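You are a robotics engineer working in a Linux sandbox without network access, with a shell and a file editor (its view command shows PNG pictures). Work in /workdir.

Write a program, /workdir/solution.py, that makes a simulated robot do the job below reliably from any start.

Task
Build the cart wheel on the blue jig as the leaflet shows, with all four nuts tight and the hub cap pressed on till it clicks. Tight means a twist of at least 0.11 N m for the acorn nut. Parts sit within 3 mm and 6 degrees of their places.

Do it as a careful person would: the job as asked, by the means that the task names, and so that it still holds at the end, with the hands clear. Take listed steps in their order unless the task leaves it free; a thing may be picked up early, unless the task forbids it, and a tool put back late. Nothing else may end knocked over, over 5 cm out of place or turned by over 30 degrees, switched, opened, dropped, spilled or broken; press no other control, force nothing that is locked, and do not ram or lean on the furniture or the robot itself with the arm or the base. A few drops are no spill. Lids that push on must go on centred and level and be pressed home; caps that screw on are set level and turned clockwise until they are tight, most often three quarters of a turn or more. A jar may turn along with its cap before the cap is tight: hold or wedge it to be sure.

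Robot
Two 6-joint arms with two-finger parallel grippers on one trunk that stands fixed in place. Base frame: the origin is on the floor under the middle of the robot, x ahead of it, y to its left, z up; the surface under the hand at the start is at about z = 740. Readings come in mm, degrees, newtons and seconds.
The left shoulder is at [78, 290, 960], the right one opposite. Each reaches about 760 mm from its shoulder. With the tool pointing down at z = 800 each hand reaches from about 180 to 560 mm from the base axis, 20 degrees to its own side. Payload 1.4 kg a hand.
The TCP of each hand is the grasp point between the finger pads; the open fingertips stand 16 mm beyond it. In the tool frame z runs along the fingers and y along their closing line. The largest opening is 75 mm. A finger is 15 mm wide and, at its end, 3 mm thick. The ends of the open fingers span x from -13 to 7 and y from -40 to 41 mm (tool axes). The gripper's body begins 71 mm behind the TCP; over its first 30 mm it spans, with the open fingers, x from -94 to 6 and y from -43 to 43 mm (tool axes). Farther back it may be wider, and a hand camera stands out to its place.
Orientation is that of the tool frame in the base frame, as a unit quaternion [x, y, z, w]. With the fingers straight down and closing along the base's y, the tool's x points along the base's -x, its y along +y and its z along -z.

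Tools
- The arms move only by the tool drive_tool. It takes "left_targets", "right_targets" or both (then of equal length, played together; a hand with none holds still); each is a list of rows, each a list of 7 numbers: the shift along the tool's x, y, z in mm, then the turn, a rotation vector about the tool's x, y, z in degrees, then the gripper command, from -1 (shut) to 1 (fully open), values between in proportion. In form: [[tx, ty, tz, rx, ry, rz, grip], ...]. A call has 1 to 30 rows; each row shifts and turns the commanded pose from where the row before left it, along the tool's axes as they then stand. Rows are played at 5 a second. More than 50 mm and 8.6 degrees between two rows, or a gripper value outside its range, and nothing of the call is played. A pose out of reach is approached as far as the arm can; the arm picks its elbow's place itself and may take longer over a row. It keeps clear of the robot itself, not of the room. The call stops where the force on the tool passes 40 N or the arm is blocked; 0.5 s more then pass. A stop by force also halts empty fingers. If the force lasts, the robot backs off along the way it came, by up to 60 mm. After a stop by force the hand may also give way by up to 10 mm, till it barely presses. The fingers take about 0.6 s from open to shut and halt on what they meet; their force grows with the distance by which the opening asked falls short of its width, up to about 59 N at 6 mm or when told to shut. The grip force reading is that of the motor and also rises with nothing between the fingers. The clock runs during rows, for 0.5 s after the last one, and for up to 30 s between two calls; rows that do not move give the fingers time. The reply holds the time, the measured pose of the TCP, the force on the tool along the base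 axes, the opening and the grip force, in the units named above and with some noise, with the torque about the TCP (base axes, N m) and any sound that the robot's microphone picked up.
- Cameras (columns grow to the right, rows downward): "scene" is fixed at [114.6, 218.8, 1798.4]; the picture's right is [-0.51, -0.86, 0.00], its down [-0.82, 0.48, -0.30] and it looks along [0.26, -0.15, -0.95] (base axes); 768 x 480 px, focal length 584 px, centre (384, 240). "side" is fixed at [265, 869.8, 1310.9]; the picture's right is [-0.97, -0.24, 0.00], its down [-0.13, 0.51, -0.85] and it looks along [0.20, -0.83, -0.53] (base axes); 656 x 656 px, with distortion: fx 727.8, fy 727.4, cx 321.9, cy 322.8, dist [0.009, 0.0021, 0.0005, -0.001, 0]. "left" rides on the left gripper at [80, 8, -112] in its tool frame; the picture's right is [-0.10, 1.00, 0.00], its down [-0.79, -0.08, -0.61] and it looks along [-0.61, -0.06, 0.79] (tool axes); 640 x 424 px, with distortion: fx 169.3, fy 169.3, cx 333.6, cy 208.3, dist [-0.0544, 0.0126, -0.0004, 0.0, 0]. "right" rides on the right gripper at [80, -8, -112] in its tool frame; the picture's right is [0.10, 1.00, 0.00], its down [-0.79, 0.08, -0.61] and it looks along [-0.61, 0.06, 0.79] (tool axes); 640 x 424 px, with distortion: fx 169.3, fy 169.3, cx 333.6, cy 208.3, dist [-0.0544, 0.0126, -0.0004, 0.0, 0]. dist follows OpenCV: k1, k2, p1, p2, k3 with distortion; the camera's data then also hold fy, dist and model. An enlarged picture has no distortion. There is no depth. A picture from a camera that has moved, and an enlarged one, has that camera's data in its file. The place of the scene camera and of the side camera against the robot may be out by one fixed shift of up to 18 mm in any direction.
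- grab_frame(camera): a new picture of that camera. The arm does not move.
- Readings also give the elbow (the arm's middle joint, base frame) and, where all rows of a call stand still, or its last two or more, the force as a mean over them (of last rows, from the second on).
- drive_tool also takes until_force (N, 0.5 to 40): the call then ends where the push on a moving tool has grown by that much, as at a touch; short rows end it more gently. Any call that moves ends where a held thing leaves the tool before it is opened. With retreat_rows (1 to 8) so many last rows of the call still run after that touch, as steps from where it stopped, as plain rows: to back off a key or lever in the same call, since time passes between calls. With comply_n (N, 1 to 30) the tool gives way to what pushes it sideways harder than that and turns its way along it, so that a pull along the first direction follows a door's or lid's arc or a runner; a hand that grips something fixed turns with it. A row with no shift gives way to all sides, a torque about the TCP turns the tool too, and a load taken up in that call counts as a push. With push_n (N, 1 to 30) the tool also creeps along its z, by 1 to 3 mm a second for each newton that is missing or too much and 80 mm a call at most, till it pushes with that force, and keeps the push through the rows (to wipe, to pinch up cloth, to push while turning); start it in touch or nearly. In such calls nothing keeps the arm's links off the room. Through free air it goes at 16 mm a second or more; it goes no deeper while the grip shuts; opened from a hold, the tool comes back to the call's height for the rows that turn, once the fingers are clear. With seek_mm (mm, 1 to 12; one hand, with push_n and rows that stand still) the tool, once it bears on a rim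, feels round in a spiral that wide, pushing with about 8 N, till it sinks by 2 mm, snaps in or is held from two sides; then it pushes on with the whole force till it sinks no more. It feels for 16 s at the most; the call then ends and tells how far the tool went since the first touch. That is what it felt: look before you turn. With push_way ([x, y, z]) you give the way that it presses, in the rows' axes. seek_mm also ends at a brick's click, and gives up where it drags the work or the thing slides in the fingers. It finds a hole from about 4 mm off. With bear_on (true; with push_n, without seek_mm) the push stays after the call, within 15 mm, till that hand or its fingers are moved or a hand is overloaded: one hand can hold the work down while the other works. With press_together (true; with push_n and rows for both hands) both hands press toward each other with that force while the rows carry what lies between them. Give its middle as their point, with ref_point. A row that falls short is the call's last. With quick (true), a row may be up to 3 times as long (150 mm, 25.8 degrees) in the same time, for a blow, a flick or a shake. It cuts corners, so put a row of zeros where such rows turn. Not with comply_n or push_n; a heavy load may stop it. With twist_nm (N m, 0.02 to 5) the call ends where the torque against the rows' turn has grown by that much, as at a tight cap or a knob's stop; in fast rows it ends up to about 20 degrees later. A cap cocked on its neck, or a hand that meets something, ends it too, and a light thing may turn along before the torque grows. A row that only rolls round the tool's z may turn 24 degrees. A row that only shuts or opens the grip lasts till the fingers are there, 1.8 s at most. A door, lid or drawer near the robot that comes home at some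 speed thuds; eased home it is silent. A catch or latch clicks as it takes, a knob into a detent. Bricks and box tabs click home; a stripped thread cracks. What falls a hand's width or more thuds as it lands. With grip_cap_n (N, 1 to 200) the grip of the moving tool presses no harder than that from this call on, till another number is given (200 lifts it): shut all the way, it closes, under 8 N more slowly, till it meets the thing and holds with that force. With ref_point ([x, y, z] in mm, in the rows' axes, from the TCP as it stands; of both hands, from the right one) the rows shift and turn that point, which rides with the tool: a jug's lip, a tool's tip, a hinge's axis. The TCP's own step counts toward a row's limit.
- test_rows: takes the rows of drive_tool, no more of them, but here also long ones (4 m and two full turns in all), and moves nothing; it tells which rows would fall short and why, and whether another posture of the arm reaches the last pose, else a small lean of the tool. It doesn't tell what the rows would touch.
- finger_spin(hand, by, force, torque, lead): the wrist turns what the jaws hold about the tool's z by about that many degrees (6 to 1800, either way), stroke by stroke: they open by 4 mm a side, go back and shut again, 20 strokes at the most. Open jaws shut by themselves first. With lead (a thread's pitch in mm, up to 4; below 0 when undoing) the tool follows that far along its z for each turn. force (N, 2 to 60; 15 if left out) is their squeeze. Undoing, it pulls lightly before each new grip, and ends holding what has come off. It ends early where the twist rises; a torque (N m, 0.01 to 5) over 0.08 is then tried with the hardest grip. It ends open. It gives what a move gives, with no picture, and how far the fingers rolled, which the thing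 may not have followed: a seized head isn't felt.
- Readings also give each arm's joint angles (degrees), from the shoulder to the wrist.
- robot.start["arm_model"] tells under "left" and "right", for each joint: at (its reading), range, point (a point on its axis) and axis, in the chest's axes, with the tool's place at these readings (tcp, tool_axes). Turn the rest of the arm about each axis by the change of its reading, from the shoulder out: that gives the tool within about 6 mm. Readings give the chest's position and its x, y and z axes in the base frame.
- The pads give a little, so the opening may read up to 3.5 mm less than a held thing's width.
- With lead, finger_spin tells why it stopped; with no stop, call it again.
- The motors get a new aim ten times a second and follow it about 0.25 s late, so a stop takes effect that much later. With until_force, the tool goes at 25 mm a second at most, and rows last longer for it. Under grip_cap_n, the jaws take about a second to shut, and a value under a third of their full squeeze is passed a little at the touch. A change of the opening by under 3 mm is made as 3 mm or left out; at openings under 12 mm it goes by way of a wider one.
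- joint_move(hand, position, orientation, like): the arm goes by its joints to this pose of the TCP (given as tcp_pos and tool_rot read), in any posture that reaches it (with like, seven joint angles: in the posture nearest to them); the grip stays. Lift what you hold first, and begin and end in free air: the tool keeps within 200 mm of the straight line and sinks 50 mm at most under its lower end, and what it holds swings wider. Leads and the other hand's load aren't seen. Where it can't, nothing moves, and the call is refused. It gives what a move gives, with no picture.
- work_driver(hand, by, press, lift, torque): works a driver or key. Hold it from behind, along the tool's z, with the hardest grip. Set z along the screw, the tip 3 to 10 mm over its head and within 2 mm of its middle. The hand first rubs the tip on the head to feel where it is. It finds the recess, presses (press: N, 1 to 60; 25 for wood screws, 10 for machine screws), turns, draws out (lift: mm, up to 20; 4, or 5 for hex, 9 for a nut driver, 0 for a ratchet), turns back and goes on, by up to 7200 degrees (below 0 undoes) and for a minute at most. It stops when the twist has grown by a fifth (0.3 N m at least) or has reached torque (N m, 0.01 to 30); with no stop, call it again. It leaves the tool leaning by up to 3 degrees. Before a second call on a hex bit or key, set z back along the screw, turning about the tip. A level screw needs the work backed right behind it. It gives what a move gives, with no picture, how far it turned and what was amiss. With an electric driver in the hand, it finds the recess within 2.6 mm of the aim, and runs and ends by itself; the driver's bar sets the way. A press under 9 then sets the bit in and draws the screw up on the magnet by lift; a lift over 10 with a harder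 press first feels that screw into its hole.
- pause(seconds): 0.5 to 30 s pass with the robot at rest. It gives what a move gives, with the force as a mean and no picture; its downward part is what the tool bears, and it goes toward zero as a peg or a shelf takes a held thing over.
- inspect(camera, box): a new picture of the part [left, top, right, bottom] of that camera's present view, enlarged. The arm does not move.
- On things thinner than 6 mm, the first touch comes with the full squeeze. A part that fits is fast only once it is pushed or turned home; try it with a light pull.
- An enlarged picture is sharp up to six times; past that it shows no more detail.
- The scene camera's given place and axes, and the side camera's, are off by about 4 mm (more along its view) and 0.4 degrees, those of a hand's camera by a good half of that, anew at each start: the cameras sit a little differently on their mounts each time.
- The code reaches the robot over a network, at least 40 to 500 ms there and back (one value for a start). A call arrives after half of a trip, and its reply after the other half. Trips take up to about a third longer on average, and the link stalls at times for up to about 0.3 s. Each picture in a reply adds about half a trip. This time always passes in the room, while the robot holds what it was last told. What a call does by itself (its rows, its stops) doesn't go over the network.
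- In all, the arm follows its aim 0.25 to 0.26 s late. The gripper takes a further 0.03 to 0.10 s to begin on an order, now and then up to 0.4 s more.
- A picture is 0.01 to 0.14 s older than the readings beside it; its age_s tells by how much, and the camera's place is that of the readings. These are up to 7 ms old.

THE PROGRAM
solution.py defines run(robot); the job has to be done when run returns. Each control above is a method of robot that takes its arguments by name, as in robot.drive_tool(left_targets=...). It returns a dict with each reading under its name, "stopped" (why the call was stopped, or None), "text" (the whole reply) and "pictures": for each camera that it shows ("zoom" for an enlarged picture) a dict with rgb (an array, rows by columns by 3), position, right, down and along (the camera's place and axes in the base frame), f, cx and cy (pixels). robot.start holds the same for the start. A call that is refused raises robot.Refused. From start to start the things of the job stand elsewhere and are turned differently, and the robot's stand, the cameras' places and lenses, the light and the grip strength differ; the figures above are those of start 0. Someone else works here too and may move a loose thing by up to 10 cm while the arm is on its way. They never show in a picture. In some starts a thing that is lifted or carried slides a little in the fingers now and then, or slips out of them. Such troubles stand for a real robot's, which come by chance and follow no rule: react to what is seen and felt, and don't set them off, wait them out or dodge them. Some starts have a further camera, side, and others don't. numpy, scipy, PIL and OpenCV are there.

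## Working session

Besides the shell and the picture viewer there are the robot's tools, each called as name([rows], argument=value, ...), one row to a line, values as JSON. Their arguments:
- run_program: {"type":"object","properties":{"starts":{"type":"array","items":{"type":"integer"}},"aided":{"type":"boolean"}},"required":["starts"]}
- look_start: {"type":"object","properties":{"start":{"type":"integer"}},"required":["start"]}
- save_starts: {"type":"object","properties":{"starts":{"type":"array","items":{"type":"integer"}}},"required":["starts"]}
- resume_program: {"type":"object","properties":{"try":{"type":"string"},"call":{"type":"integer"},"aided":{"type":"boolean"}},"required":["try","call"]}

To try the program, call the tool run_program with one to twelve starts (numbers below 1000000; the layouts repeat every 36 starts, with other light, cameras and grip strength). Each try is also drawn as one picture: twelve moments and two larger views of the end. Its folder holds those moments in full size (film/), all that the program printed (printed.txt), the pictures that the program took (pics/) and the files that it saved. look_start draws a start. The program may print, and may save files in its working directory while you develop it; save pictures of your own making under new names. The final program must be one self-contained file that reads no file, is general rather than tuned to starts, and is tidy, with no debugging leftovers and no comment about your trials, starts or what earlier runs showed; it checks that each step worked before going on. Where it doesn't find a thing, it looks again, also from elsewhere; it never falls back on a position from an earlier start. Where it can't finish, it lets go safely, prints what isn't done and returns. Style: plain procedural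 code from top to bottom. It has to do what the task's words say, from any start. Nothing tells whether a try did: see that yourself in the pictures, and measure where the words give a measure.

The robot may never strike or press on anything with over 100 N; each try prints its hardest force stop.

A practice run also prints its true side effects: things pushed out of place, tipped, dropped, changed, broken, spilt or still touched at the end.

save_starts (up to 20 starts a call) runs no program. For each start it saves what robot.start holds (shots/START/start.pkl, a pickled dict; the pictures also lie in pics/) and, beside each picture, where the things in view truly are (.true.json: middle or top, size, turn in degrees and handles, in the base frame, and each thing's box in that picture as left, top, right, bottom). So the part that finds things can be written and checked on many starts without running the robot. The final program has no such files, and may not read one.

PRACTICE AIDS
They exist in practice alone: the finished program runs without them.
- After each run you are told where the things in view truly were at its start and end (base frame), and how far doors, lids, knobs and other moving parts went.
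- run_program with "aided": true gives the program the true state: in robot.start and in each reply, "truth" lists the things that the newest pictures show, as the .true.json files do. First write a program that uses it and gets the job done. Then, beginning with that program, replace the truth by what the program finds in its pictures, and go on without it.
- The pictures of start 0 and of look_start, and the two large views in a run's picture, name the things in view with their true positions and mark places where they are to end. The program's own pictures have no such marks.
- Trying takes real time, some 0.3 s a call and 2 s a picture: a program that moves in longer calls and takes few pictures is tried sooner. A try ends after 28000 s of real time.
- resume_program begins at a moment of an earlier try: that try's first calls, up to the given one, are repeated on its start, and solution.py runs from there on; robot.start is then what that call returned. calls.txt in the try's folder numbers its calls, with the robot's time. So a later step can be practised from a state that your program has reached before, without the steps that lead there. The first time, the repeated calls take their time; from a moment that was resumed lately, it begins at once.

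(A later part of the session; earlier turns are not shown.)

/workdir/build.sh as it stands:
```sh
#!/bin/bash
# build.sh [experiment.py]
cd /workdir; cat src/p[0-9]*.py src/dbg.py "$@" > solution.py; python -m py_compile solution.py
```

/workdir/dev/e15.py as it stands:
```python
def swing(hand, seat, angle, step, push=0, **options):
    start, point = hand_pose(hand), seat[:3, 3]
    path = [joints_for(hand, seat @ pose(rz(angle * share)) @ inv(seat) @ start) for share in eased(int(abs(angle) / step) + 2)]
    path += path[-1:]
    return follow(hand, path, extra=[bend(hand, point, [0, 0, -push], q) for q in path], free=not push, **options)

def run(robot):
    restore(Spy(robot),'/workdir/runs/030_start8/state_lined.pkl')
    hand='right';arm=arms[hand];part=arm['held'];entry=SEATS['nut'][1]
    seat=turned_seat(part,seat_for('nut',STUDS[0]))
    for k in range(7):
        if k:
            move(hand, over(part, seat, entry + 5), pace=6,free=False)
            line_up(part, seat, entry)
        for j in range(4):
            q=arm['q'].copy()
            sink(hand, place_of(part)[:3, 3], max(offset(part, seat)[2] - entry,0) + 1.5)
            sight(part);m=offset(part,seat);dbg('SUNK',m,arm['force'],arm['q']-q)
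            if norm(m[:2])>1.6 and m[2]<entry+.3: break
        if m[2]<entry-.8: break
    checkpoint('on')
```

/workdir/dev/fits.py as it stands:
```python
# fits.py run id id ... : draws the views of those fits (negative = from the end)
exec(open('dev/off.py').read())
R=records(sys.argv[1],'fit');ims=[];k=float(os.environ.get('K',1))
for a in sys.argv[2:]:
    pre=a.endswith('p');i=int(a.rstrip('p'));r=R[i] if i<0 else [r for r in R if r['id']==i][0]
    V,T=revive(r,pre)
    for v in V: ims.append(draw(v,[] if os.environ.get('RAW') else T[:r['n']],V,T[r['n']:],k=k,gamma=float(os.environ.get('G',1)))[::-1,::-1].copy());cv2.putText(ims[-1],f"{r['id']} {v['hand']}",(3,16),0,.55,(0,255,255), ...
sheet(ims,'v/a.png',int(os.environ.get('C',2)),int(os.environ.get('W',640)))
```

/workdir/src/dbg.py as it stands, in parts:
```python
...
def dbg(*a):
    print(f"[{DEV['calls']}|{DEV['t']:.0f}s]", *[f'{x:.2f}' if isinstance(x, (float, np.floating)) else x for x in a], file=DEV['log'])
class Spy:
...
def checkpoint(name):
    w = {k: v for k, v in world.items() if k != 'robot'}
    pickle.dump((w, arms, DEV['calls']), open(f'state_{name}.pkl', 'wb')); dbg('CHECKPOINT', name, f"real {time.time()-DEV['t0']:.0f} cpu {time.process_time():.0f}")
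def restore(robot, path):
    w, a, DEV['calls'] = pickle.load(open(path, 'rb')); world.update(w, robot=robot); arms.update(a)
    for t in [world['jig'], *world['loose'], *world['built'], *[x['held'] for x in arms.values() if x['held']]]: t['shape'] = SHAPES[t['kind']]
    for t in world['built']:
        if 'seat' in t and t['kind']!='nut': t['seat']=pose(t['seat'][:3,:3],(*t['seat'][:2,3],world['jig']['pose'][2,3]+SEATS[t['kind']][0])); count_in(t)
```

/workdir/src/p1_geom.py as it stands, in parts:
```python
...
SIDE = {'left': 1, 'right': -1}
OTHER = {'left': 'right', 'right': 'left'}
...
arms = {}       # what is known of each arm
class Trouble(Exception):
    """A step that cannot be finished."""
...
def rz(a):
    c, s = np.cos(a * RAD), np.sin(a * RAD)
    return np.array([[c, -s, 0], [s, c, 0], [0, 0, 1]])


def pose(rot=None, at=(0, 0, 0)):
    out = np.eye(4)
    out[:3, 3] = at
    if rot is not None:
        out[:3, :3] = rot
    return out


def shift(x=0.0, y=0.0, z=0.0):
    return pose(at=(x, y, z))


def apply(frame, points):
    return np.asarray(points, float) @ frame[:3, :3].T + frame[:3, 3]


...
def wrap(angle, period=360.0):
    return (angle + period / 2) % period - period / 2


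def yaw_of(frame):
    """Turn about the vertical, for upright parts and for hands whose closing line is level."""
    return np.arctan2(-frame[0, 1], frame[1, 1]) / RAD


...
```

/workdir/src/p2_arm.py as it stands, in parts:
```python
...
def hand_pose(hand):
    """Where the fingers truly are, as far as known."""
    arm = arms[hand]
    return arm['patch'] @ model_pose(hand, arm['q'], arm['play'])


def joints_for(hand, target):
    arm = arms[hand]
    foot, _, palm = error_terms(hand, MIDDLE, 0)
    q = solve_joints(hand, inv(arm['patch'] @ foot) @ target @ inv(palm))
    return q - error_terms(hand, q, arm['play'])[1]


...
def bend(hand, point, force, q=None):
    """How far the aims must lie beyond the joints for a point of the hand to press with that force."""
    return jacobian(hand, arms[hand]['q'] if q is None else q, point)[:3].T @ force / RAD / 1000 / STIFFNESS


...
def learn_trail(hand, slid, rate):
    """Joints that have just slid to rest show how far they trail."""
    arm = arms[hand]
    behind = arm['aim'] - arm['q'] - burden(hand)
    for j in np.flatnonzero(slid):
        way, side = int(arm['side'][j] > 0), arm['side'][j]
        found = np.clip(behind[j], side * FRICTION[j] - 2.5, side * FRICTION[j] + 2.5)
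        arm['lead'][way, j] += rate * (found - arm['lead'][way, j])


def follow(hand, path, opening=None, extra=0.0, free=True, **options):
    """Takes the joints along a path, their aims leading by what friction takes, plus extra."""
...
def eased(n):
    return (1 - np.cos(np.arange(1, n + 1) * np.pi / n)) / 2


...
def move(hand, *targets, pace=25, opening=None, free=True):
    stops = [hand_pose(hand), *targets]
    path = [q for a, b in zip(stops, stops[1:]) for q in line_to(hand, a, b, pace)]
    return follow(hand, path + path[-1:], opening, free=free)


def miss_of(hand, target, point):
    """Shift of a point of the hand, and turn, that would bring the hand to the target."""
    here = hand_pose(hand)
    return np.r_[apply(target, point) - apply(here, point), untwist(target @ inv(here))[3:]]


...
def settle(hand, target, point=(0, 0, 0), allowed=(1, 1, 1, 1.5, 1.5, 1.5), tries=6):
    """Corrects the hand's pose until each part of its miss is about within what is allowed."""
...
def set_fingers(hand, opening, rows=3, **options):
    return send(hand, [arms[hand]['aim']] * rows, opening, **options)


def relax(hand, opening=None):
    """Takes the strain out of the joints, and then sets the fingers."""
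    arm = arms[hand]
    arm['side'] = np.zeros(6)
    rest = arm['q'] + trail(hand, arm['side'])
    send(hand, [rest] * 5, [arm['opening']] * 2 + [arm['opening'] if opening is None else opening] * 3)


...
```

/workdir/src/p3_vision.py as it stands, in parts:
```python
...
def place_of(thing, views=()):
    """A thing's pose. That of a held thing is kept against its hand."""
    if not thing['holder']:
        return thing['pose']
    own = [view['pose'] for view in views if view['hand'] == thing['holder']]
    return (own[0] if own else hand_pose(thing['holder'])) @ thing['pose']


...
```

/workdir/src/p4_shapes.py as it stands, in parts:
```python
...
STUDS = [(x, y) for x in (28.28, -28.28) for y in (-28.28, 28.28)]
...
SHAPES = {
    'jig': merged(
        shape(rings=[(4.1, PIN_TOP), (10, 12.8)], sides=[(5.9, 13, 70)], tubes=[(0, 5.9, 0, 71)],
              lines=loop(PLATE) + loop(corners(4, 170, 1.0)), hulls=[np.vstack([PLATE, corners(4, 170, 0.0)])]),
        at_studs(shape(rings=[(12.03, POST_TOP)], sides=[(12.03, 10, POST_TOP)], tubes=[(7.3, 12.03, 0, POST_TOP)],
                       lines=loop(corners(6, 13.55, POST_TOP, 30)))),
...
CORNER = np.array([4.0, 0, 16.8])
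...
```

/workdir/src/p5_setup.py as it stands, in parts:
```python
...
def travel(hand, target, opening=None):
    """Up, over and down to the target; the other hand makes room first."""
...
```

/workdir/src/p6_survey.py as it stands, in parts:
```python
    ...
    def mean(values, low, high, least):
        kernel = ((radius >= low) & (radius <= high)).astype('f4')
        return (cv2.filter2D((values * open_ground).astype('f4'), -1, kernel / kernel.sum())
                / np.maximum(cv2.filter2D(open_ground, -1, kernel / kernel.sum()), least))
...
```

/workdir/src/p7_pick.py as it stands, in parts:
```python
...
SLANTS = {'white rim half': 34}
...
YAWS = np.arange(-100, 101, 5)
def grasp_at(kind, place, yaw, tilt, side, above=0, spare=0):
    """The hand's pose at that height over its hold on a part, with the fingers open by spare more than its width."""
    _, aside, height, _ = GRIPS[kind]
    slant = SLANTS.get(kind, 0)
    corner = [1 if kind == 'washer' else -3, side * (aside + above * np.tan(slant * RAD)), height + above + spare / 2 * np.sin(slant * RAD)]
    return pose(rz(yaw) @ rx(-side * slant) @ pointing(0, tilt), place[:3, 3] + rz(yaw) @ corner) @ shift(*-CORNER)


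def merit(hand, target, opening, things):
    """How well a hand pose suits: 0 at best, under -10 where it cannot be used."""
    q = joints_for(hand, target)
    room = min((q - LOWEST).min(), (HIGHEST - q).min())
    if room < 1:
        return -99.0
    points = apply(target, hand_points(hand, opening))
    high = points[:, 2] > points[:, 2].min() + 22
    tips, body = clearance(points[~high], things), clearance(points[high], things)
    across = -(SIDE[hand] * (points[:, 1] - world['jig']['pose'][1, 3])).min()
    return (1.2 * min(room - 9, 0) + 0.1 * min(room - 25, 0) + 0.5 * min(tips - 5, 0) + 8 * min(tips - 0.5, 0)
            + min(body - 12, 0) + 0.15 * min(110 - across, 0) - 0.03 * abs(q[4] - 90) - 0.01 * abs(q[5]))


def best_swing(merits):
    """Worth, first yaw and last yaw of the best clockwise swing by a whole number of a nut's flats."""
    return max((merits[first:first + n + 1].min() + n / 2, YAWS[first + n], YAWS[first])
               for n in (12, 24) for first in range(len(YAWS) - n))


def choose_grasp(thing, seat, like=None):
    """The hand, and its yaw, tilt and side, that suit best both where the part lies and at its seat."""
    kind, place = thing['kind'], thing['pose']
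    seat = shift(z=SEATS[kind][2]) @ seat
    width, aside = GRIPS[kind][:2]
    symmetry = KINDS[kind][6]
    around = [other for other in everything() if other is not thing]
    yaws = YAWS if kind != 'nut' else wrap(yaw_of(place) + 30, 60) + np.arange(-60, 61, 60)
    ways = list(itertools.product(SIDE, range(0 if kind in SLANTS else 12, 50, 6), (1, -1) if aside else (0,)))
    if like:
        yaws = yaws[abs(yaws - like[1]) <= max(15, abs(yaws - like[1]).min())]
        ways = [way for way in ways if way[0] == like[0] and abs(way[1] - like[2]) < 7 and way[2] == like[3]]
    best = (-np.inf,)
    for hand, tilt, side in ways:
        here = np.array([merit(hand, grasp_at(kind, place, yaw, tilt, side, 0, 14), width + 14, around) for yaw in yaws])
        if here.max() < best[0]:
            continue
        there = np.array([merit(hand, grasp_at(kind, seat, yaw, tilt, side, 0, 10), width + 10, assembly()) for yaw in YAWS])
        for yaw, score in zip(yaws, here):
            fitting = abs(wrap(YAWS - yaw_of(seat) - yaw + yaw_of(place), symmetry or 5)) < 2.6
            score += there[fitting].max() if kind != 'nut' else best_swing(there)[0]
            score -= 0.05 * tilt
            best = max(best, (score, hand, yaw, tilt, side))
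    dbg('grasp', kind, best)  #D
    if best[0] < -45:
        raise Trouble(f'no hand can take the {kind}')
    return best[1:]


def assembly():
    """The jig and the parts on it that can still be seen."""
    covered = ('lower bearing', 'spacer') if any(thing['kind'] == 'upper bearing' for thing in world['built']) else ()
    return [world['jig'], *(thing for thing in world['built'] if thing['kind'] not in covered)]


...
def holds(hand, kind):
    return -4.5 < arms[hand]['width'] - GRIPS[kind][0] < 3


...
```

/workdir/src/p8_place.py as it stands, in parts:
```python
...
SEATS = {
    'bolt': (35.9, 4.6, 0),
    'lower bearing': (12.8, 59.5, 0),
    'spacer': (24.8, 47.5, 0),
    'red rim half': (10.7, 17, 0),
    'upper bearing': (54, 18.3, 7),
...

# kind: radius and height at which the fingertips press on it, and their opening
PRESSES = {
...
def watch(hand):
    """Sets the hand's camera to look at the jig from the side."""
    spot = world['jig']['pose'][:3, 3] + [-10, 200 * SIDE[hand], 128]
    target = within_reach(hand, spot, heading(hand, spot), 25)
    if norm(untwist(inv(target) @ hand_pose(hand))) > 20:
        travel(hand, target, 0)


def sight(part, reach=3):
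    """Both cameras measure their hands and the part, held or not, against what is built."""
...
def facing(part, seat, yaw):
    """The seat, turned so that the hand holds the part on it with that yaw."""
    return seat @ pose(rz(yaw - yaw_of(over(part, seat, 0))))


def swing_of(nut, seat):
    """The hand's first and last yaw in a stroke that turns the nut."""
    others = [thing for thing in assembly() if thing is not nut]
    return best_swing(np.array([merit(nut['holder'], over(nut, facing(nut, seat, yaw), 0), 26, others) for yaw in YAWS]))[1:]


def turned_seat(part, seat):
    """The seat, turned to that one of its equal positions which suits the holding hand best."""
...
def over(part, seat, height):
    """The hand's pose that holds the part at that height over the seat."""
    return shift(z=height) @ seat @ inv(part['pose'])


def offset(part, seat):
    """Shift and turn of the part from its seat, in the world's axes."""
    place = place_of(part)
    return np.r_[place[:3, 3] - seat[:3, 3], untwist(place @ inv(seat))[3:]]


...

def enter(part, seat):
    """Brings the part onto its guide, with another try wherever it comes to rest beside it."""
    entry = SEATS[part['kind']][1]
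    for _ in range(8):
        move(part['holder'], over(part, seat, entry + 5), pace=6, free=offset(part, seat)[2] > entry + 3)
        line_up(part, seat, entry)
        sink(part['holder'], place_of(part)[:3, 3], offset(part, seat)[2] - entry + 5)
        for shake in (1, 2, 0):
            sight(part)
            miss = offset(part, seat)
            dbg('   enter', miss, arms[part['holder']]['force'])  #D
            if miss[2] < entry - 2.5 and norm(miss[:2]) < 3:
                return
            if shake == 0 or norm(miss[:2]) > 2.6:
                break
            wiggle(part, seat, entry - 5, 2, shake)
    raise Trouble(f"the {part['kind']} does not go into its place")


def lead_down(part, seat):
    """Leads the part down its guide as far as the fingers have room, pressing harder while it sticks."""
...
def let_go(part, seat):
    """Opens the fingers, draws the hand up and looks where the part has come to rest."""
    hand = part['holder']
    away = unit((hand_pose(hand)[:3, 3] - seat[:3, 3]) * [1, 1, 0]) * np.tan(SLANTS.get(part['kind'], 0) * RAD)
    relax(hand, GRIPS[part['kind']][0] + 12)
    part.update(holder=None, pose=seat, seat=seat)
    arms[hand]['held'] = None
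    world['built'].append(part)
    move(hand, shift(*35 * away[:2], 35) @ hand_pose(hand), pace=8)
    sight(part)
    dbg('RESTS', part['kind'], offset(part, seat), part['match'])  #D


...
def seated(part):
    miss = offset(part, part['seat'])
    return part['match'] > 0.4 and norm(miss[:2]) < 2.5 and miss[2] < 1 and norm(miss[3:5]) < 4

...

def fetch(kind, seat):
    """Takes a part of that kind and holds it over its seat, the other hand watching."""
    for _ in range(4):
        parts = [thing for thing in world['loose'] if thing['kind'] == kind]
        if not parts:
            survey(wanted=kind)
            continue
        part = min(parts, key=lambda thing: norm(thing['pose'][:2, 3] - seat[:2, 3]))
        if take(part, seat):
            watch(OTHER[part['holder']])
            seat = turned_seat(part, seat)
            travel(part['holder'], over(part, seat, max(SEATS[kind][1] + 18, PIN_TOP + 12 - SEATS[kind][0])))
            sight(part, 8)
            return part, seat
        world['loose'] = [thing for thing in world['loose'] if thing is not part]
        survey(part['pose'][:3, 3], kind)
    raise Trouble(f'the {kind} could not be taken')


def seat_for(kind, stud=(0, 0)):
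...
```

```bash
cd /workdir && python - <<'E'
import pickle,numpy as np
np.set_printoptions(precision=2,suppress=True,linewidth=200)
for f in ['013_start8/state_survey','017_start8/state_4','019_start8/state_7','026_start8/state_10','028_start8/state_14','030_start8/state_over','030_start8/state_lined','030_start8/state_on','030_start8/state_turned','031_start8/state_on']:
    w,a,c=pickle.load(open(f'runs/{f}.pkl','rb'))
    for h in a:
        r=a[h]
        if h=='right' or '03' not in f: print(f,h[0],'q',r['q'].round(0),'mid',r['lead'].mean(0),'half',(r['lead'][1]-r['lead'][0])/2,'aim-q',r['aim']-r['q'])
E
grep -c '>>' runs/0{13,17,19,20,26,28,30,31}_start8/log.txt; grep -h '>>' runs/0{13,17,19,20,26,28}_start8/log.txt | cut -c1-250 | head; tail -n 3 runs/031_start8/calls.txt | cut -c1-400
```

```text
013_start8/state_survey l q [-12.  40.  53.  67.  83. -11.] mid [ 0.12 -0.06 -0.61  0.28  0.13  0.09] half [0.43 1.56 1.2  0.85 0.65 0.85] aim-q [ 0.56  1.83 -2.01  1.14 -0.4   0.98]
013_start8/state_survey r q [36. 40. 52. 79. 94. 34.] mid [ 0.03 -0.34  0.16 -0.22 -0.09 -0.01] half [0.48 1.4  0.82 0.69 0.78 0.73] aim-q [ 0.51  0.68  0.05 -0.01  0.61  0.7 ]
017_start8/state_4 l q [30. 45. 75. 42. 94. 13.] mid [ 0.06 -0.01 -0.67  0.25 -0.01  0.  ] half [0.41 1.45 1.   0.97 0.7  0.76] aim-q [ 0.1  -1.57 -1.9   1.27  0.05 -0.  ]
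017_start8/state_4 r q [16. 32. 90. 31. 90.  0.] mid [ 0.05 -0.42  0.26 -0.2  -0.13 -0.02] half [0.58 1.35 0.88 0.83 0.79 0.72] aim-q [ 0.46  0.69 -0.29 -1.01  0.72  0.6 ]
019_start8/state_7 l q [ 9. 31. 91. 35. 87. -2.] mid [ 0.19 -0.   -0.59  0.11  0.08  0.05] half [0.39 1.62 1.03 0.91 0.72 0.89] aim-q [-0.04 -1.49  0.41 -0.9  -0.58 -0.79]
019_start8/state_7 r q [38. 59. 47. 50. 99. 24.] mid [ 0.07 -0.97  0.1  -0.53 -0.06 -0.06] half [0.49 1.6  1.01 1.24 0.82 0.74] aim-q [ 0.14 -2.44 -1.03  1.08 -0.23  0.  ]
026_start8/state_10 l q [ 9. 30. 93. 34. 85. -2.] mid [ 0.04 -0.61 -0.52 -0.37 -1.13 -0.  ] half [0.48 1.49 0.82 1.11 0.84 0.98] aim-q [-0.09 -0.93 -0.16 -0.61 -0.52 -0.63]
026_start8/state_10 r q [40. 51. 68. 17. 88. -1.] mid [ 0.14 -0.54  0.12 -0.05  0.04 -0.  ] half [0.51 1.75 0.99 1.17 1.09 0.79] aim-q [ 0.27 -2.33 -0.91  1.14 -0.02  0.12]
028_start8/state_14 l q [ 31.  31. 106.   4.  97.  10.] mid [ 0.05 -0.41 -0.28 -0.1   0.03  0.1 ] half [0.46 1.59 1.05 1.09 0.93 0.88] aim-q [ 0.05 -1.62 -1.5   1.09  0.08  0.13]
028_start8/state_14 r q [17. 32. 89. 30. 91.  1.] mid [ 0.05 -0.52  0.03  0.04 -0.09 -0.05] half [0.53 1.77 1.07 1.13 0.96 0.81] aim-q [ 0.04  0.31  0.07 -0.45  0.37  0.42]
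030_start8/state_over r q [ 30.  70.  25.  67.  72. -49.] mid [ 0.02 -0.86  0.19 -0.09 -0.04 -0.04] half [0.47 1.81 1.23 1.18 0.92 0.67] aim-q [ 0.53 -3.55  1.91 -1.79 -1.08 -0.63]
030_start8/state_lined r q [ 30.  67.  35.  59.  71. -48.] mid [ 0.02 -0.9   0.15 -0.06 -0.04 -0.07] half [0.47 1.84 1.2  1.15 0.92 0.64] aim-q [ 0.09 -0.9   0.05  0.06 -1.14  0.47]
030_start8/state_on r q [ 30.  69.  34.  59.  71. -48.] mid [ 0.02 -0.9   0.15 -0.06 -0.04 -0.07] half [0.47 1.84 1.2  1.15 0.92 0.64] aim-q [ 0.05  1.98  0.99  0.74 -0.04 -0.04]
030_start8/state_turned r q [33. 57. 57. 39. 95. 11.] mid [ 0.02 -0.9   0.15 -0.06 -0.04 -0.07] half [0.47 1.84 1.2  1.15 0.92 0.64] aim-q [ 0.68 -1.2  -0.88  2.41  0.54  0.82]
031_start8/state_on r q [ 30.  67.  36.  58.  71. -48.] mid [ 0.02 -0.86  0.56 -0.44 -0.33 -0.19] half [0.47 1.53 1.61 0.77 0.83 0.87] aim-q [ 0.    0.47  1.33 -0.92 -0.35 -0.24]
runs/013_start8/log.txt:0
runs/017_start8/log.txt:0
runs/019_start8/log.txt:0
runs/020_start8/log.txt:1
runs/026_start8/log.txt:0
runs/028_start8/log.txt:0
runs/030_start8/log.txt:0
runs/031_start8/log.txt:0
[498|654s]    >> stopped in row 11 (right hand): the held thing left the tool; the commanded pose is now the measured one
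838 1071.5 s drive_tool
839 1071.7 s inspect
840 1071.9 s inspect
```

```bash
cd /workdir && python - <<'E'
s=open('dev/e14.py').read()
s=s[:s.index('def run')]+'''
def run(robot):
    restore(Spy(robot),'/workdir/runs/031_start8/state_on.pkl')
    hand='right';arm=arms[hand];part=arm['held'];entry=SEATS['nut'][1]
    seat=turned_seat(part,seat_for('nut',STUDS[0]))
    arm['lead']=np.array([[-.45,-2.7,-1,-1.2,-.95,-.75],[.5,.9,1.3,1.1,.9,.65]])
    for k in range(3):
        swing(hand,seat,-30 if k<2 else -20,4,3,twist_nm=0.3)
        sight(part);dbg('turned',offset(part,seat),arm['force'],arm['moment'],arm['width'])
    checkpoint('turned')
    grip=part['pose']
    for k in range(8):
        relax(hand,26)
        part.update(pose=place_of(part),holder=None,seat=seat);arm['held']=None
        h=offset(part,seat)[2];yaw=yaw_of(hand_pose(hand))
        at=lambda y: shift(z=h)@facing({'pose':grip},seat,y)@inv(grip)
        move(hand,at(yaw),pace=3)
        swing(hand,seat,60,6)
        sight(part);dbg('free',offset(part,seat),part['match'])
        h=offset(part,seat)[2]
        settle(hand,at(yaw+60),grip[:3,3],(1.2,1.2,1.2,2,2,4),3)
        set_fingers(hand,0,4,grip_cap_n=200)
        part.update(pose=inv(hand_pose(hand))@part['pose'],holder=hand);arm['held']=part
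        r=swing(hand,seat,-60,4,2,twist_nm=0.3)
        sight(part);dbg('turned',offset(part,seat),arm['force'],arm['moment'],arm['width'])
        if r['stopped']: break
    checkpoint('more')
'''
open('dev/e15.py','w').write(s)
E
./build.sh dev/e15.py
```

```text
(no output)
```

resume_program(try="031_start8", call=840)

```text
start 8: the program ran to its end; ended at 1216 s after 95 calls; force stops 0; side effects: cw nut is still touched; picture: runs/032_start8/film.png
truly, at the start (base frame, mm): 
truly, at the end (base frame, mm): red rim half middle [510.0, 25.0, 778.0], turned -90.0 degrees; white rim half middle [510.0, 25.0, 793.0], turned -91.0 degrees; ribbed cart tire middle [510.0, 25.0, 776.0], turned -88.0 degrees; flanged bearing middle [510.0, 25.0, 801.0], turned -38.0 degrees; orange dust seal middle [355.0, -344.0, 744.0], turned -58.0 degrees; rim bolt middle [538.0, 53.0, 788.0], turned -30.0 degrees; yellow zinc washer middle [482.0, 54.0, 789.0], turned -133.0 degrees; rim bolt middle [481.0, 53.0, 788.0], turned -89.0 degrees; yellow zinc washer middle [482.0, -2.0, 789.0], turned 172.0 degrees; rim bolt middle [538.0, -4.0, 788.0], turned -98.0 degrees; yellow zinc washer middle [538.0, 54.0, 789.0], turned -116.0 degrees; rim bolt middle [481.0, -3.0, 788.0], turned -90.0 degrees; yellow zinc washer middle [539.0, -3.0, 789.0], turned -101.0 degrees; acorn nut middle [411.0, -379.0, 751.0], turned 7.0 degrees; acorn nut middle [567.0, -431.0, 751.0], turned 38.0 degrees; acorn nut middle [538.0, -4.0, 808.0], turned -32.0 degrees
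```

```bash
cd /workdir && ./lg | grep -v sight | head -90
```

```text
[843|1075s] turned [-0.25 -0.51 6.75 -0.5 0.98 -36.44] [5.4 2.1 1.9] [-0.01 0.04 0.07] 13.10
[846|1079s] turned [-0.44 -0.52 6.36 -0.69 1.27 -67.1] [-4.7 -4.6 1.4] [0.02 -0.04 0.09] 13.10
[849|1082s] turned [-0.67 -0.58 6.2 -0.65 1.22 -87.38] [-6.2 -6.2 1.7] [0.02 -0.03 0.04] 13.10
[849|1082s] CHECKPOINT turned real 180 cpu 3
[854|1090s] free [-0.48 -0.85 6.85 -0.53 -0.14 -86.74] 0.82
[861|1100s] turned [-0.26 -0.51 5.89 -1.06 0.19 -146.11] [-7.4 -6.8 0.7] [0.05 -0.03 0.06] 13.00
[866|1108s] free [-0.42 -0.54 6.59 -0.5 0.56 -146.65] 0.81
[872|1117s] turned [-0.47 -0.77 6.11 1.31 -0.66 150.22] [-6.4 -5.7 1.9] [0.06 -0.03 0.08] 13.10
[877|1125s] free [-0.25 -1.06 6.51 -0.5 1.35 153.65] 0.75
[882|1133s] turned [-0.24 -1.27 5.74 0.14 1.25 89.52] [-5.6 -5.6 2.2] [0.04 -0.01 0.09] 13.20
[887|1141s] free [-0.19 -0.9 6.2 -1.24 0.37 93.04] 0.84
[893|1150s] turned [-0.25 -0.76 5.54 -0.96 0.06 33.03] [-5.4 -3.9 1.6] [0.05 -0.01 0.07] 13.20
[898|1158s] free [-0.3 -0.47 5.73 0.18 0.03 32.59] 0.80
[905|1168s] turned [-1.25 -1.21 4.7 0.23 0.32 -27.4] [-6.6 -5.4 1.3] [0.04 -0.02 0.09] 13.00
[910|1176s] free [-0.29 -0.39 5.53 -0.13 0.21 -28.27] 0.77
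[914|1183s] turned [-0.26 -0.42 5.26 -0.05 0.79 -86.83] [-7.2 -5.7 2.8] [0.02 -0.01 0.09] 13.00
[919|1190s] free [-0.37 -0.69 5.46 -0.12 -0.18 -88.27] 0.79
[925|1200s] turned [-0.44 -0.47 5.45 -1.38 0.57 -149.02] [-6.6 -5.2 2.5] [0.04 0.01 0.11] 13.00
[930|1207s] free [-0.56 -0.6 5.26 -0.67 0.09 -148.94] 0.73
[935|1216s] turned [-0.54 -0.8 4.58 1.12 -0.71 150.54] [-6.7 -5.4 0.8] [0. -0.05 0.06] 13.00
[935|1216s] CHECKPOINT more real 409 cpu 13
```

```bash
cd /workdir && cat > dev/e15.py <<'E'
def swing(hand, at, first, last, step, push=0, **options):
    path = [joints_for(hand, at(first + (last - first) * share)) for share in eased(int(abs(last - first) / step) + 2)]
    point = apply(at(first), CORNER)
    return follow(hand, path, extra=[bend(hand, point, [0, 0, -push], q) for q in path], free=False, **options)
def run(robot):
    restore(Spy(robot),'/workdir/runs/032_start8/state_more.pkl')
    hand='right';arm=arms[hand];part=arm['held']
    seat=part['seat'];tilt=36
    relax(hand,24)
    part.update(pose=place_of(part),holder=None);arm['held']=None
    sight(part);h=offset(part,seat)[2]
    first=80+wrap(yaw_of(part['pose'])+30-80,60);last=first-120 if first>85 else first-60
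    first=60+wrap(yaw_of(part['pose'])+30-60,60);last=first-60
    dbg('range',first,last,yaw_of(hand_pose(hand)),[joints_for(hand,grasp_at('nut',seat,y,tilt,0)) for y in (first,last)])
    at=lambda y: grasp_at('nut',seat,y,tilt,0,h+1.5)
    move(hand,at(last),pace=5)
    for k in range(30):
        swing(hand,at,last,first,6)
        m=miss_of(hand,at(first),CORNER)
        if k%4==0 or h<1.5:
            sight(part);h=offset(part,seat)[2];dbg('free',offset(part,seat),part['match'])
        if h<0.7: break
        settle(hand,at(first),CORNER,(2,2,2,3,3,6),2)
        set_fingers(hand,0,3,grip_cap_n=15);w=arm['width']
        r=swing(hand,at,first,last,6,0,twist_nm=0.3)
        dbg('turned',m,miss_of(hand,at(last),CORNER),arm['moment'][2],w,arm['width'])
        h-=1.25/6
        relax(hand,24)
    checkpoint('near')
    for k in range(6):
        settle(hand,at(first),CORNER,(1.5,1.5,1.5,3,3,4),3)
        set_fingers(hand,0,4,grip_cap_n=200)
        for y in np.arange(first,last+1,-10):
            r=swing(hand,at,y,y-10,2,0,twist_nm=0.25)
            dbg('step',y-10,yaw_of(hand_pose(hand)),arm['moment'],arm['width'],arm['aim']-arm['q'])
            if r['stopped']: break
        relax(hand,24)
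        sight(part);dbg('free',offset(part,seat),part['match'])
        if r['stopped']: break
        swing(hand,at,last,first,6)
    checkpoint('tight')
E
./build.sh dev/e15.py
```

```text
(no output)
```

resume_program(try="032_start8", call=935)

```text
start 8: the program ran to its end; ended at 1584 s after 189 calls; force stops 0; side effects: none; picture: runs/033_start8/film.png
truly, at the start (base frame, mm): 
truly, at the end (base frame, mm): red rim half middle [510.0, 25.0, 778.0], turned -90.0 degrees; white rim half middle [510.0, 25.0, 793.0], turned -91.0 degrees; ribbed cart tire middle [510.0, 25.0, 776.0], turned -88.0 degrees; flanged bearing middle [510.0, 25.0, 801.0], turned -38.0 degrees; orange dust seal middle [355.0, -344.0, 744.0], turned -58.0 degrees; rim bolt middle [538.0, 53.0, 788.0], turned -30.0 degrees; yellow zinc washer middle [482.0, 54.0, 789.0], turned -134.0 degrees; rim bolt middle [481.0, 53.0, 788.0], turned -89.0 degrees; yellow zinc washer middle [481.0, -2.0, 789.0], turned 172.0 degrees; yellow zinc washer middle [538.0, 54.0, 789.0], turned -116.0 degrees; rim bolt middle [481.0, -3.0, 788.0], turned -90.0 degrees; yellow zinc washer middle [538.0, -3.0, 789.0], turned -102.0 degrees; acorn nut middle [411.0, -379.0, 751.0], turned 7.0 degrees; acorn nut middle [567.0, -431.0, 751.0], turned 38.0 degrees; acorn nut middle [538.0, -3.0, 802.0], turned -153.0 degrees; acorn nut middle [376.0, -393.0, 751.0], turned 17.0 degrees
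```

```bash
cd /workdir && ./lg | grep -v sight | head -90
```

```text
[938|1218s] range 55.39 -4.61 -5.05 [array([29.29, 49.9 , 75.21, 20.58, 73.88, -23.66]), array([37.3 , 52.1 , 70.6 , 26.1 , 112.17, 33.74])]
[942|1224s] free [-0.31 -0.59 5.04 -0.38 -0.5 150.38] 0.77
[945|1232s] turned [1.93 -2.14 0.57 0.06 0.11 0.35] [2.23 1.6 -0.97 0.21 -0.49 -0.6] 0.03 13.80 13.40
[949|1242s] turned [0.7 -0.89 -0.16 -0.11 0.2 0.24] [1.41 0.71 0.06 -0.26 -0.73 -0.62] 0.09 13.40 13.40
[953|1253s] turned [0.8 -1.27 -0.17 0.05 0.05 0.17] [0.95 1.07 -0.23 -0.4 -0.52 -0.55] 0.08 13.60 13.60
[957|1263s] turned [-0.21 -1.18 1.15 -0.11 0.26 0.18] [1.27 0.68 1.04 -0.07 -0.67 -0.41] 0.06 13.60 13.60
[961|1268s] free [-0.36 -0.39 4.05 -0.04 -0.58 151.25] 0.71
[963|1275s] turned [0.02 -2.42 -0.47 0.05 0.23 0.14] [0.71 1.09 0.04 -0.4 -0.41 -0.41] 0.09 13.40 13.40
[967|1285s] turned [0.2 -0.03 2.02 0.09 0.09 0.47] [1.37 1.25 1.6 -0.13 -0.58 -0.48] 0.07 13.60 13.60
[971|1295s] turned [0.58 -0.75 0.8 0.02 0.18 0.38] [0.14 1.63 0.21 -0.28 -0.45 -0.28] 0.07 13.60 13.60
[975|1306s] turned [0.24 0.27 0.89 -0.18 0.1 0.31] [1.51 1.78 0.86 -0.01 -0.95 -0.66] 0.08 13.60 13.60
[979|1311s] free [-0.43 -0.23 3.24 0.37 -0.66 152.75] 0.77
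[982|1318s] turned [-0.28 -2.29 0.81 0.08 0.25 0.22] [0.1 1.42 0.31 0.06 -0.3 -0.59] 0.06 13.60 13.40
[986|1328s] turned [-0.97 -1.8 1.34 -0.03 0.36 0.36] [-0.34 1.13 1.31 -0.03 -0.51 -0.3] 0.10 13.80 13.70
[990|1339s] turned [-1.08 -2.27 0.51 -0.23 0.25 0.38] [-0.6 0.98 0.72 -0.2 -0.38 -0.27] 0.10 13.60 13.60
[995|1350s] turned [-2.65 -2.59 -0.67 -0.14 0.42 0.53] [-0.33 1.53 0.2 -0.34 -0.51 -0.34] 0.07 13.60 13.60
[999|1355s] free [-0.41 -0.36 2.41 0.24 -0.51 151.18] 0.72
[1002|1362s] turned [-0.94 -2.16 1. -0.21 0.11 0.38] [2.21 0.99 2.2 0.18 -1.08 -0.65] 0.08 13.70 13.70
[1007|1374s] turned [-1.49 -3.17 -0.68 -0.21 0.26 0.25] [-0.33 1.1 -0.25 -0.01 -0.15 -0.46] 0.07 13.60 13.60
[1012|1385s] turned [-2.58 -1.67 -0.17 -0.21 0.25 0.5] [-1.43 1.39 -0.07 -0.14 -0.47 -0.18] 0.09 13.60 13.60
[1017|1396s] turned [-1.16 -2.48 -1.19 -0.21 0.14 0.39] [0.89 1.21 0.28 0.08 -0.95 -0.34] 0.08 13.60 13.60
[1021|1401s] free [-0.52 -0.55 1.6 0.67 0.88 150.9] 0.77
[1023|1407s] turned [-1.94 -1.66 0.12 -0.08 0.21 0.28] [-0.42 0.95 0.67 -0.17 -0.71 -0.16] 0.09 13.60 13.60
[1027|1412s] free [-0.25 -0.59 1.39 -0.66 -0.23 151.58] 0.77
[1030|1420s] turned [-2.71 -2.51 -0.31 -0.25 0.15 0.5] [0.82 0.89 0.61 0.05 -0.89 -0.17] 0.09 13.60 13.60
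[1034|1425s] free [-0.31 -0.79 1.21 -0.49 0.36 151.36] 0.75
[1037|1432s] turned [-1.68 -2.64 -0.76 0.02 0.16 0.24] [0.88 1.03 -0.16 0.25 -0.93 -0.46] 0.06 13.60 13.60
[1041|1437s] free [-0.39 -0.5 0.93 -0.15 -0.31 150.46] 0.73
[1044|1444s] turned [-2.19 -2.93 -0.8 -0.02 0.14 0.35] [0.22 1.24 0. 0.08 -0.97 -0.36] 0.08 13.40 13.40
[1048|1449s] free [-0.36 -0.52 0.6 -0.05 0.01 151.23] 0.76
[1048|1449s] CHECKPOINT near real 566 cpu 7
[1053|1458s] step 45.39 45.28 [-0.09 0.07 0.09] 13.20 [0.46 -3.53 2.77 -2.8 0.91 0.52]
[1054|1460s] step 35.39 35.57 [-0.06 0.06 0.1] 13.20 [0.62 -3.33 2.35 -2.37 1.01 0.82]
[1055|1462s] step 25.39 25.42 [-0.03 0.03 0.08] 13.20 [0.56 -3.27 2.34 -1.26 0.81 0.69]
[1056|1464s] step 15.39 15.69 [0.04 -0.05 0.08] 13.20 [0.65 0.37 0.69 -1.1 1.23 0.85]
[1057|1466s] step 5.39 5.52 [0.02 -0.03 0.09] 13.20 [0.48 0.37 0.72 -1.2 0.76 0.76]
[1058|1468s] step -4.61 -4.50 [0.01 0.01 0.11] 13.20 [0.52 0.15 1.27 -1.86 0.93 0.7]
[1061|1470s] free [-0.76 -0.61 0.84 0.5 1.15 151.66] 0.78
[1066|1480s] step 45.39 45.45 [-0.02 0.06 0.09] 13.00 [0.59 -3.14 2.85 -2.77 1.35 0.65]
[1067|1482s] step 35.39 35.33 [0. 0.09 0.09] 13.00 [0.53 -2.98 2.6 -2.54 0.7 0.62]
[1068|1484s] step 25.39 25.34 [0.03 0.01 0.07] 13.00 [0.64 -2.7 0.63 -0.75 0.83 0.68]
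[1069|1486s] step 15.39 15.53 [0.01 0. 0.1] 13.00 [0.63 0.61 1.18 -1.34 0.97 0.82]
[1070|1488s] step 5.39 5.80 [0.02 0.03 0.08] 13.00 [0.63 0.89 0.46 -0.68 1.07 1.09]
[1071|1490s] step -4.61 -4.36 [0.04 0.02 0.12] 13.00 [0.62 1. 0.29 -0.57 1.04 0.94]
[1074|1492s] free [-0.73 0.12 1.08 -1.06 0.41 151.43] 0.85
[1079|1503s] step 45.39 45.63 [-0.06 0.08 0.1] 13.00 [0.57 -3.28 2.62 -2.42 1.49 0.66]
[1080|1505s] step 35.39 35.68 [-0.07 0.08 0.1] 13.00 [0.52 -3.12 2.46 -2.26 0.85 0.81]
[1081|1507s] step 25.39 25.65 [0.02 -0.03 0.06] 13.00 [0.53 -2.89 0.63 -0.44 0.87 0.78]
[1082|1509s] step 15.39 15.54 [0.03 -0.01 0.08] 13.00 [0.54 0.63 0.61 -0.41 1.01 0.57]
[1083|1511s] step 5.39 5.77 [0.02 -0.02 0.11] 13.00 [0.63 0.55 0.85 -0.76 1.3 0.79]
[1084|1513s] step -4.61 -4.09 [0.04 -0.05 0.13] 13.00 [0.63 0.66 0.69 -0.65 1.42 0.95]
[1087|1516s] free [-0.59 0.28 0.99 -1.56 0.04 151.34] 0.79
[1091|1524s] step 45.39 45.65 [-0.05 0.04 0.06] 13.00 [0.48 -2.86 2. -1.86 1.24 0.62]
[1092|1527s] step 35.39 35.63 [-0.03 0.11 0.1] 13.00 [0.45 -2.98 2.4 -2.25 0.65 0.75]
[1093|1529s] step 25.39 25.69 [0.07 0. 0.05] 13.00 [0.62 -2.85 0.81 -0.64 1.1 0.72]
[1094|1531s] step 15.39 15.85 [0.08 0.05 0.1] 13.00 [0.63 0.88 0.35 -0.19 1.31 0.81]
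[1095|1533s] step 5.39 5.77 [0.05 -0.01 0.1] 13.00 [0.62 0.63 0.97 -0.88 1.31 0.73]
[1096|1535s] step -4.61 -4.06 [0.06 -0.01 0.08] 13.00 [0.61 0.9 0.36 -0.28 1.25 1.]
[1099|1537s] free [-0.75 0.42 1. -0.24 0.34 151.39] 0.77
[1103|1546s] step 45.39 45.99 [-0.14 0. 0.15] 13.00 [0.41 -3.08 2.56 -2.57 1.06 1.1]
[1104|1548s] step 35.39 35.71 [-0.06 0.04 0.07] 13.00 [0.51 -2.9 2.18 -2.11 0.81 0.82]
[1105|1550s] step 25.39 25.97 [0. -0.05 0.07] 13.00 [0.56 -2.71 0.47 -0.4 1.01 1.06]
[1106|1552s] step 15.39 16.23 [-0.04 -0.02 0.13] 13.00 [0.59 1.08 -0.23 0.33 1.25 1.26]
[1107|1554s] step 5.39 6.11 [-0.02 -0.03 0.1] 13.00 [0.55 0.69 0.73 -0.75 1.22 1.11]
[1108|1557s] step -4.61 -3.88 [-0.02 -0.03 0.09] 13.00 [0.53 0.71 0.74 -0.78 1.26 1.12]
[1111|1558s] free [-0.67 0.3 0.27 -0.94 0.61 152.31] 0.75
[1115|1568s] step 45.39 46.00 [-0.15 0.01 0.12] 13.00 [0.39 -3.09 2.55 -2.76 1.1 1.13]
[1116|1570s] step 35.39 35.82 [-0.04 0.1 0.09] 13.00 [0.51 -2.78 1.95 -2.06 0.85 0.93]
[1117|1572s] step 25.39 25.87 [0.03 -0.05 0.12] 13.00 [0.56 -2.69 0.47 -0.69 1.04 0.92]
[1118|1574s] step 15.39 16.31 [0. -0.13 0.11] 13.00 [0.65 0.71 0.74 -0.98 1.48 1.27]
[1119|1576s] step 5.39 6.37 [-0.06 0.06 0.12] 13.00 [0.56 1.05 -0.07 -0.13 1.39 1.34]
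[1120|1578s] step -4.61 -3.71 [0.06 -0.04 0.13] 13.00 [0.56 0.64 0.96 -1.23 1.44 1.25]
[1123|1580s] free [-0.78 0.6 0.43 -0.96 0.25 150.83] 0.81
[1124|1584s] CHECKPOINT tight real 848 cpu 11
```

```bash
cd /workdir && python - <<'E'
s=open('dev/e15.py').read()
s=s[:s.index('def run')]+'''
def run(robot):
    restore(Spy(robot),'/workdir/runs/033_start8/state_tight.pkl')
    hand='right';arm=arms[hand];part=[t for t in pickle.load(open('/workdir/runs/032_start8/state_more.pkl','rb'))[1].values()][1]['held']
    seat=part['seat'];tilt=36;part.update(holder=None,pose=seat@pose(rz(151)),shape=SHAPES['nut'])
    first,last=55.39,-4.61;h=0.3
    at=lambda y: grasp_at('nut',seat,y,tilt,0,h+1.5)
    for k in range(9):
        swing(hand,at,last,first,6)
        settle(hand,at(first),CORNER,(1.5,1.5,1.5,3,3,4),2)
        set_fingers(hand,0,4,grip_cap_n=200)
        for y in np.arange(first,last+1,-20):
            r=swing(hand,at,y,y-20,2.5,0,twist_nm=0.25)
            dbg('step',y-20,yaw_of(hand_pose(hand))-y+20,arm['moment'],arm['width'],arm['aim']-arm['q'])
            if r['stopped']: break
        relax(hand,24)
        sight(part);dbg('free',offset(part,seat),part['match'])
        if r['stopped']: break
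    checkpoint('tight')
'''
open('dev/e16.py','w').write(s)
E
./build.sh dev/e16.py
```

```text
(no output)
```

resume_program(try="033_start8", call=1124)

```text
start 8: the program ran to its end; ended at 1616 s after 17 calls; force stops 0; side effects: none; picture: runs/034_start8/film.png
truly, at the start (base frame, mm): 
truly, at the end (base frame, mm): red rim half middle [511.0, 25.0, 778.0], turned -90.0 degrees; white rim half middle [510.0, 26.0, 793.0], turned -92.0 degrees; ribbed cart tire middle [510.0, 25.0, 776.0], turned -89.0 degrees; flanged bearing middle [510.0, 25.0, 801.0], turned -38.0 degrees; orange dust seal middle [355.0, -344.0, 744.0], turned -58.0 degrees; rim bolt middle [538.0, 53.0, 788.0], turned -30.0 degrees; yellow zinc washer middle [482.0, 54.0, 789.0], turned -134.0 degrees; rim bolt middle [482.0, 54.0, 788.0], turned -90.0 degrees; yellow zinc washer middle [481.0, -2.0, 789.0], turned 171.0 degrees; yellow zinc washer middle [539.0, 53.0, 789.0], turned -117.0 degrees; rim bolt middle [481.0, -3.0, 788.0], turned -90.0 degrees; yellow zinc washer middle [538.0, -3.0, 789.0], turned -105.0 degrees; acorn nut middle [411.0, -379.0, 751.0], turned 7.0 degrees; acorn nut middle [567.0, -431.0, 751.0], turned 38.0 degrees; acorn nut middle [538.0, -3.0, 802.0], turned 153.0 degrees; acorn nut middle [376.0, -393.0, 751.0], turned 17.0 degrees
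```

```bash
cd /workdir && ./lg | grep -v sight | head -90; python dev/fits.py $(ls -t runs | head -1) -1
```

```text
[1128|1595s] step 35.39 1.98 [0. -0.11 0.31] 13.00 [0.52 -2.99 2.14 -1.8 2.03 2.26]
[1129|1598s] step 15.39 2.67 [0.05 -0.01 0.5] 13.00 [0.62 0.89 0.21 0.05 1.94 3.07]
[1130|1602s] step -4.61 3.46 [-0.05 0.1 0.65] 13.30 [0.62 0.8 0.51 -0.23 2.06 4.09]
[1133|1604s] free [-0.83 0.13 0.37 -0.32 -0.07 154.] 0.77
[1138|1614s] >> stopped in row 4 (right hand): the torque grew by the amount asked; the commanded pose is now the measured one
[1138|1614s] step 35.39 20.93 [0.07 0.01 0.1] 13.40 [0. 0. 0. 0. 0. 0.]
[1141|1616s] free [-0.07 0.1 -0.04 0.51 -0.79 156.03] 0.76
[1141|1616s] CHECKPOINT tight real 747 cpu 2
```

View /workdir/v/a.png

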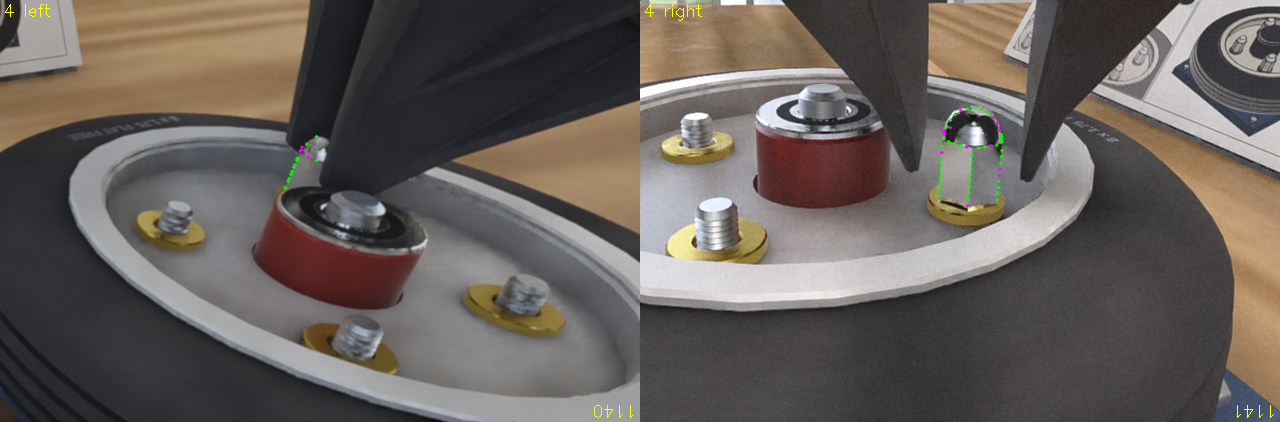

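```bash
cd /workdir && python - <<'E'
p='src/p7_pick.py';s=open(p).read()
s=s.replace("""    return (1.2 * min(room - 9, 0) + 0.1 * min(room - 25, 0) + 0.5 * min(tips - 5, 0) + 8 * min(tips - 0.5, 0)
            + min(body - 12, 0) + 0.15 * min(110 - across, 0) - 0.03 * abs(q[4] - 90) - 0.01 * abs(q[5]))""",
"""    return (1.2 * min(room - 9, 0) + 0.1 * min(room - 25, 0) + 0.2 * min(q[2] - 55, 0)
            + 0.5 * min(tips - 5, 0) + 8 * min(tips - 0.5, 0) + min(body - 12, 0) + 0.15 * min(110 - across, 0)
            - 0.03 * abs(q[4] - 90) - 0.01 * abs(q[5]))""")
s=s.replace(".min() + n / 2,",".min() + n / 4,")
s=s.replace("range(0 if kind in SLANTS else 12, 50, 6)","range(0 if kind in SLANTS else 12, 55, 6)")
open(p,'w').write(s)
p='src/p2_arm.py';s=open(p).read()
s=s.replace("""        arm['lead'][way, j] += rate * (found - arm['lead'][way, j])
""","""        arm['lead'][[way, 1 - way], j] += rate * (found - arm['lead'][way, j]) * np.array([1, 0.4])
""")
open(p,'w').write(s)
p='src/p8_place.py';s=open(p).read()
s=s.replace("""    entry = SEATS[part['kind']][1]
    for _ in range(8):""","""    entry = SEATS[part['kind']][1]
    depth, slack = (-0.5, 1.3) if part['kind'] == 'nut' else (2.5, 3)
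    for _ in range(8):""")
s=s.replace("offset(part, seat)[2] - entry + 5)\n        for shake","offset(part, seat)[2] - entry + 3.5 + depth / 2)\n        for shake")
s=s.replace("if miss[2] < entry - 2.5 and norm(miss[:2]) < 3:","if miss[2] < entry - depth and norm(miss[:2]) < slack:")
s=s.replace("""    enter(part, seat)
    lead_down(part, seat)
    hand = part['holder']
    let_go(part, seat)
""","""    hand = part['holder']
    if kind == 'nut':
        seat = start_nut(part, seat)
    else:
        enter(part, seat)
        lead_down(part, seat)
    let_go(part, seat)
    if kind == 'nut':
        tighten(part)
""")
s=s.replace('''def fetch(''','''def swing(hand, hold, first, last, step, push=0, **options):
    """Turns the hand about a stud from one yaw to another; hold gives its pose for a yaw."""
    path = [joints_for(hand, hold(first + (last - first) * share)) for share in eased(int(abs(last - first) / step) + 2)]
    pressing = [bend(hand, apply(hold(first), CORNER), [0, 0, -push], q) for q in path]
    return follow(hand, path, extra=pressing, free=False, **options)


def start_nut(nut, seat):
    """Turns the nut onto its bolt until it holds against a light pull. Returns the seat, turned with it."""
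    hand, entry = nut['holder'], SEATS['nut'][1]
    first, last = swing_of(nut, seat)
    for _ in range(6):
        enter(nut, seat)
        swing(hand, lambda yaw: over(nut, facing(nut, seat, yaw), entry - 1.5), first, last, 4, 2.5, twist_nm=0.6)
        relax(hand)
        move(hand, shift(z=8) @ hand_pose(hand), pace=3, free=False)
        sight(nut)
        miss = offset(nut, seat)
        dbg('   pulled', first, last, miss)  #D
        if miss[2] < entry + 0.8 and norm(miss[:2]) < 2:
            return facing(nut, seat, yaw_of(hand_pose(hand)))
    raise Trouble('a nut does not catch its thread')


def tighten(nut):
    """Turns the nut down stroke by stroke, until it has twice stopped the hand while seated."""
    seat, others = nut['seat'], [thing for thing in assembly() if thing is not nut]
    plans = []
    for hand, tilt in itertools.product(SIDE, range(18, 55, 6)):
        worth, *ends = best_swing(np.array([merit(hand, grasp_at('nut', seat, yaw, tilt, 0, 2), 23, others) for yaw in YAWS]))
        plans.append((worth - 0.05 * tilt, hand, tilt, *ends))
    _, hand, tilt, first, last = max(plans)
    dbg('plan', max(plans))  #D
    height, flat = offset(nut, seat)[2], yaw_of(nut['pose']) + 30

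    def hold(yaw):
        return grasp_at('nut', seat, yaw, tilt, 0, max(height, 0) + 1.5)
    watch(OTHER[hand])
    travel(hand, shift(z=30) @ hold(last), 23)
    sight(nut, 6)
    move(hand, hold(last), pace=8)
    turned, unseen, stops = 0, 360, 0
    while turned < 8 * 360 and stops < 8:
        start = first + 5 - (first + 5 - flat) % 60
        swing(hand, hold, yaw_of(hand_pose(hand)), start, 6)
        if unseen > 300 and sight(nut):
            height, unseen = offset(nut, seat)[2], 0
            dbg('   nut', turned, offset(nut, seat), nut['match'])  #D
        settle(hand, hold(start), CORNER, (2.5, 2.5, 2, 3, 3, 6), 2)
        set_fingers(hand, 0, 3)
        gripped = holds(hand, 'nut')
        stopped = swing(hand, hold, start, last, 2 if stops else 6, twist_nm=TIGHT)['stopped']
        flat = yaw_of(hand_pose(hand))
        dbg('   stroke', start, flat, arms[hand]['width'], arms[hand]['moment'][2], miss_of(hand, hold(flat), CORNER)[:3])  #D
        relax(hand, 23)
        nut['pose'] = seat @ pose(rz(flat - 30 - yaw_of(seat)), (0, 0, height))
        turned, unseen, height = turned + start - flat + 5, unseen + start - flat, height - (start - flat) * PITCH / 360
        stops = stops + 1 if stopped else 0
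        if stopped or not gripped:
            unseen = 360
        if stops > 1 and gripped and height < 1.3 and start - flat < 25:
            move(hand, shift(z=35) @ hand_pose(hand), pace=8)
            return
    raise Trouble('a nut does not get tight')


def fetch(''')
s=s.replace('''# kind: radius and height at which the fingertips''','''PITCH = 1.25
TIGHT = 0.25    # N m at which a stroke ends

# kind: radius and height at which the fingertips''')
open(p,'w').write(s)
E
./st 20 028_start8/state_14
```

```text
call 709
```

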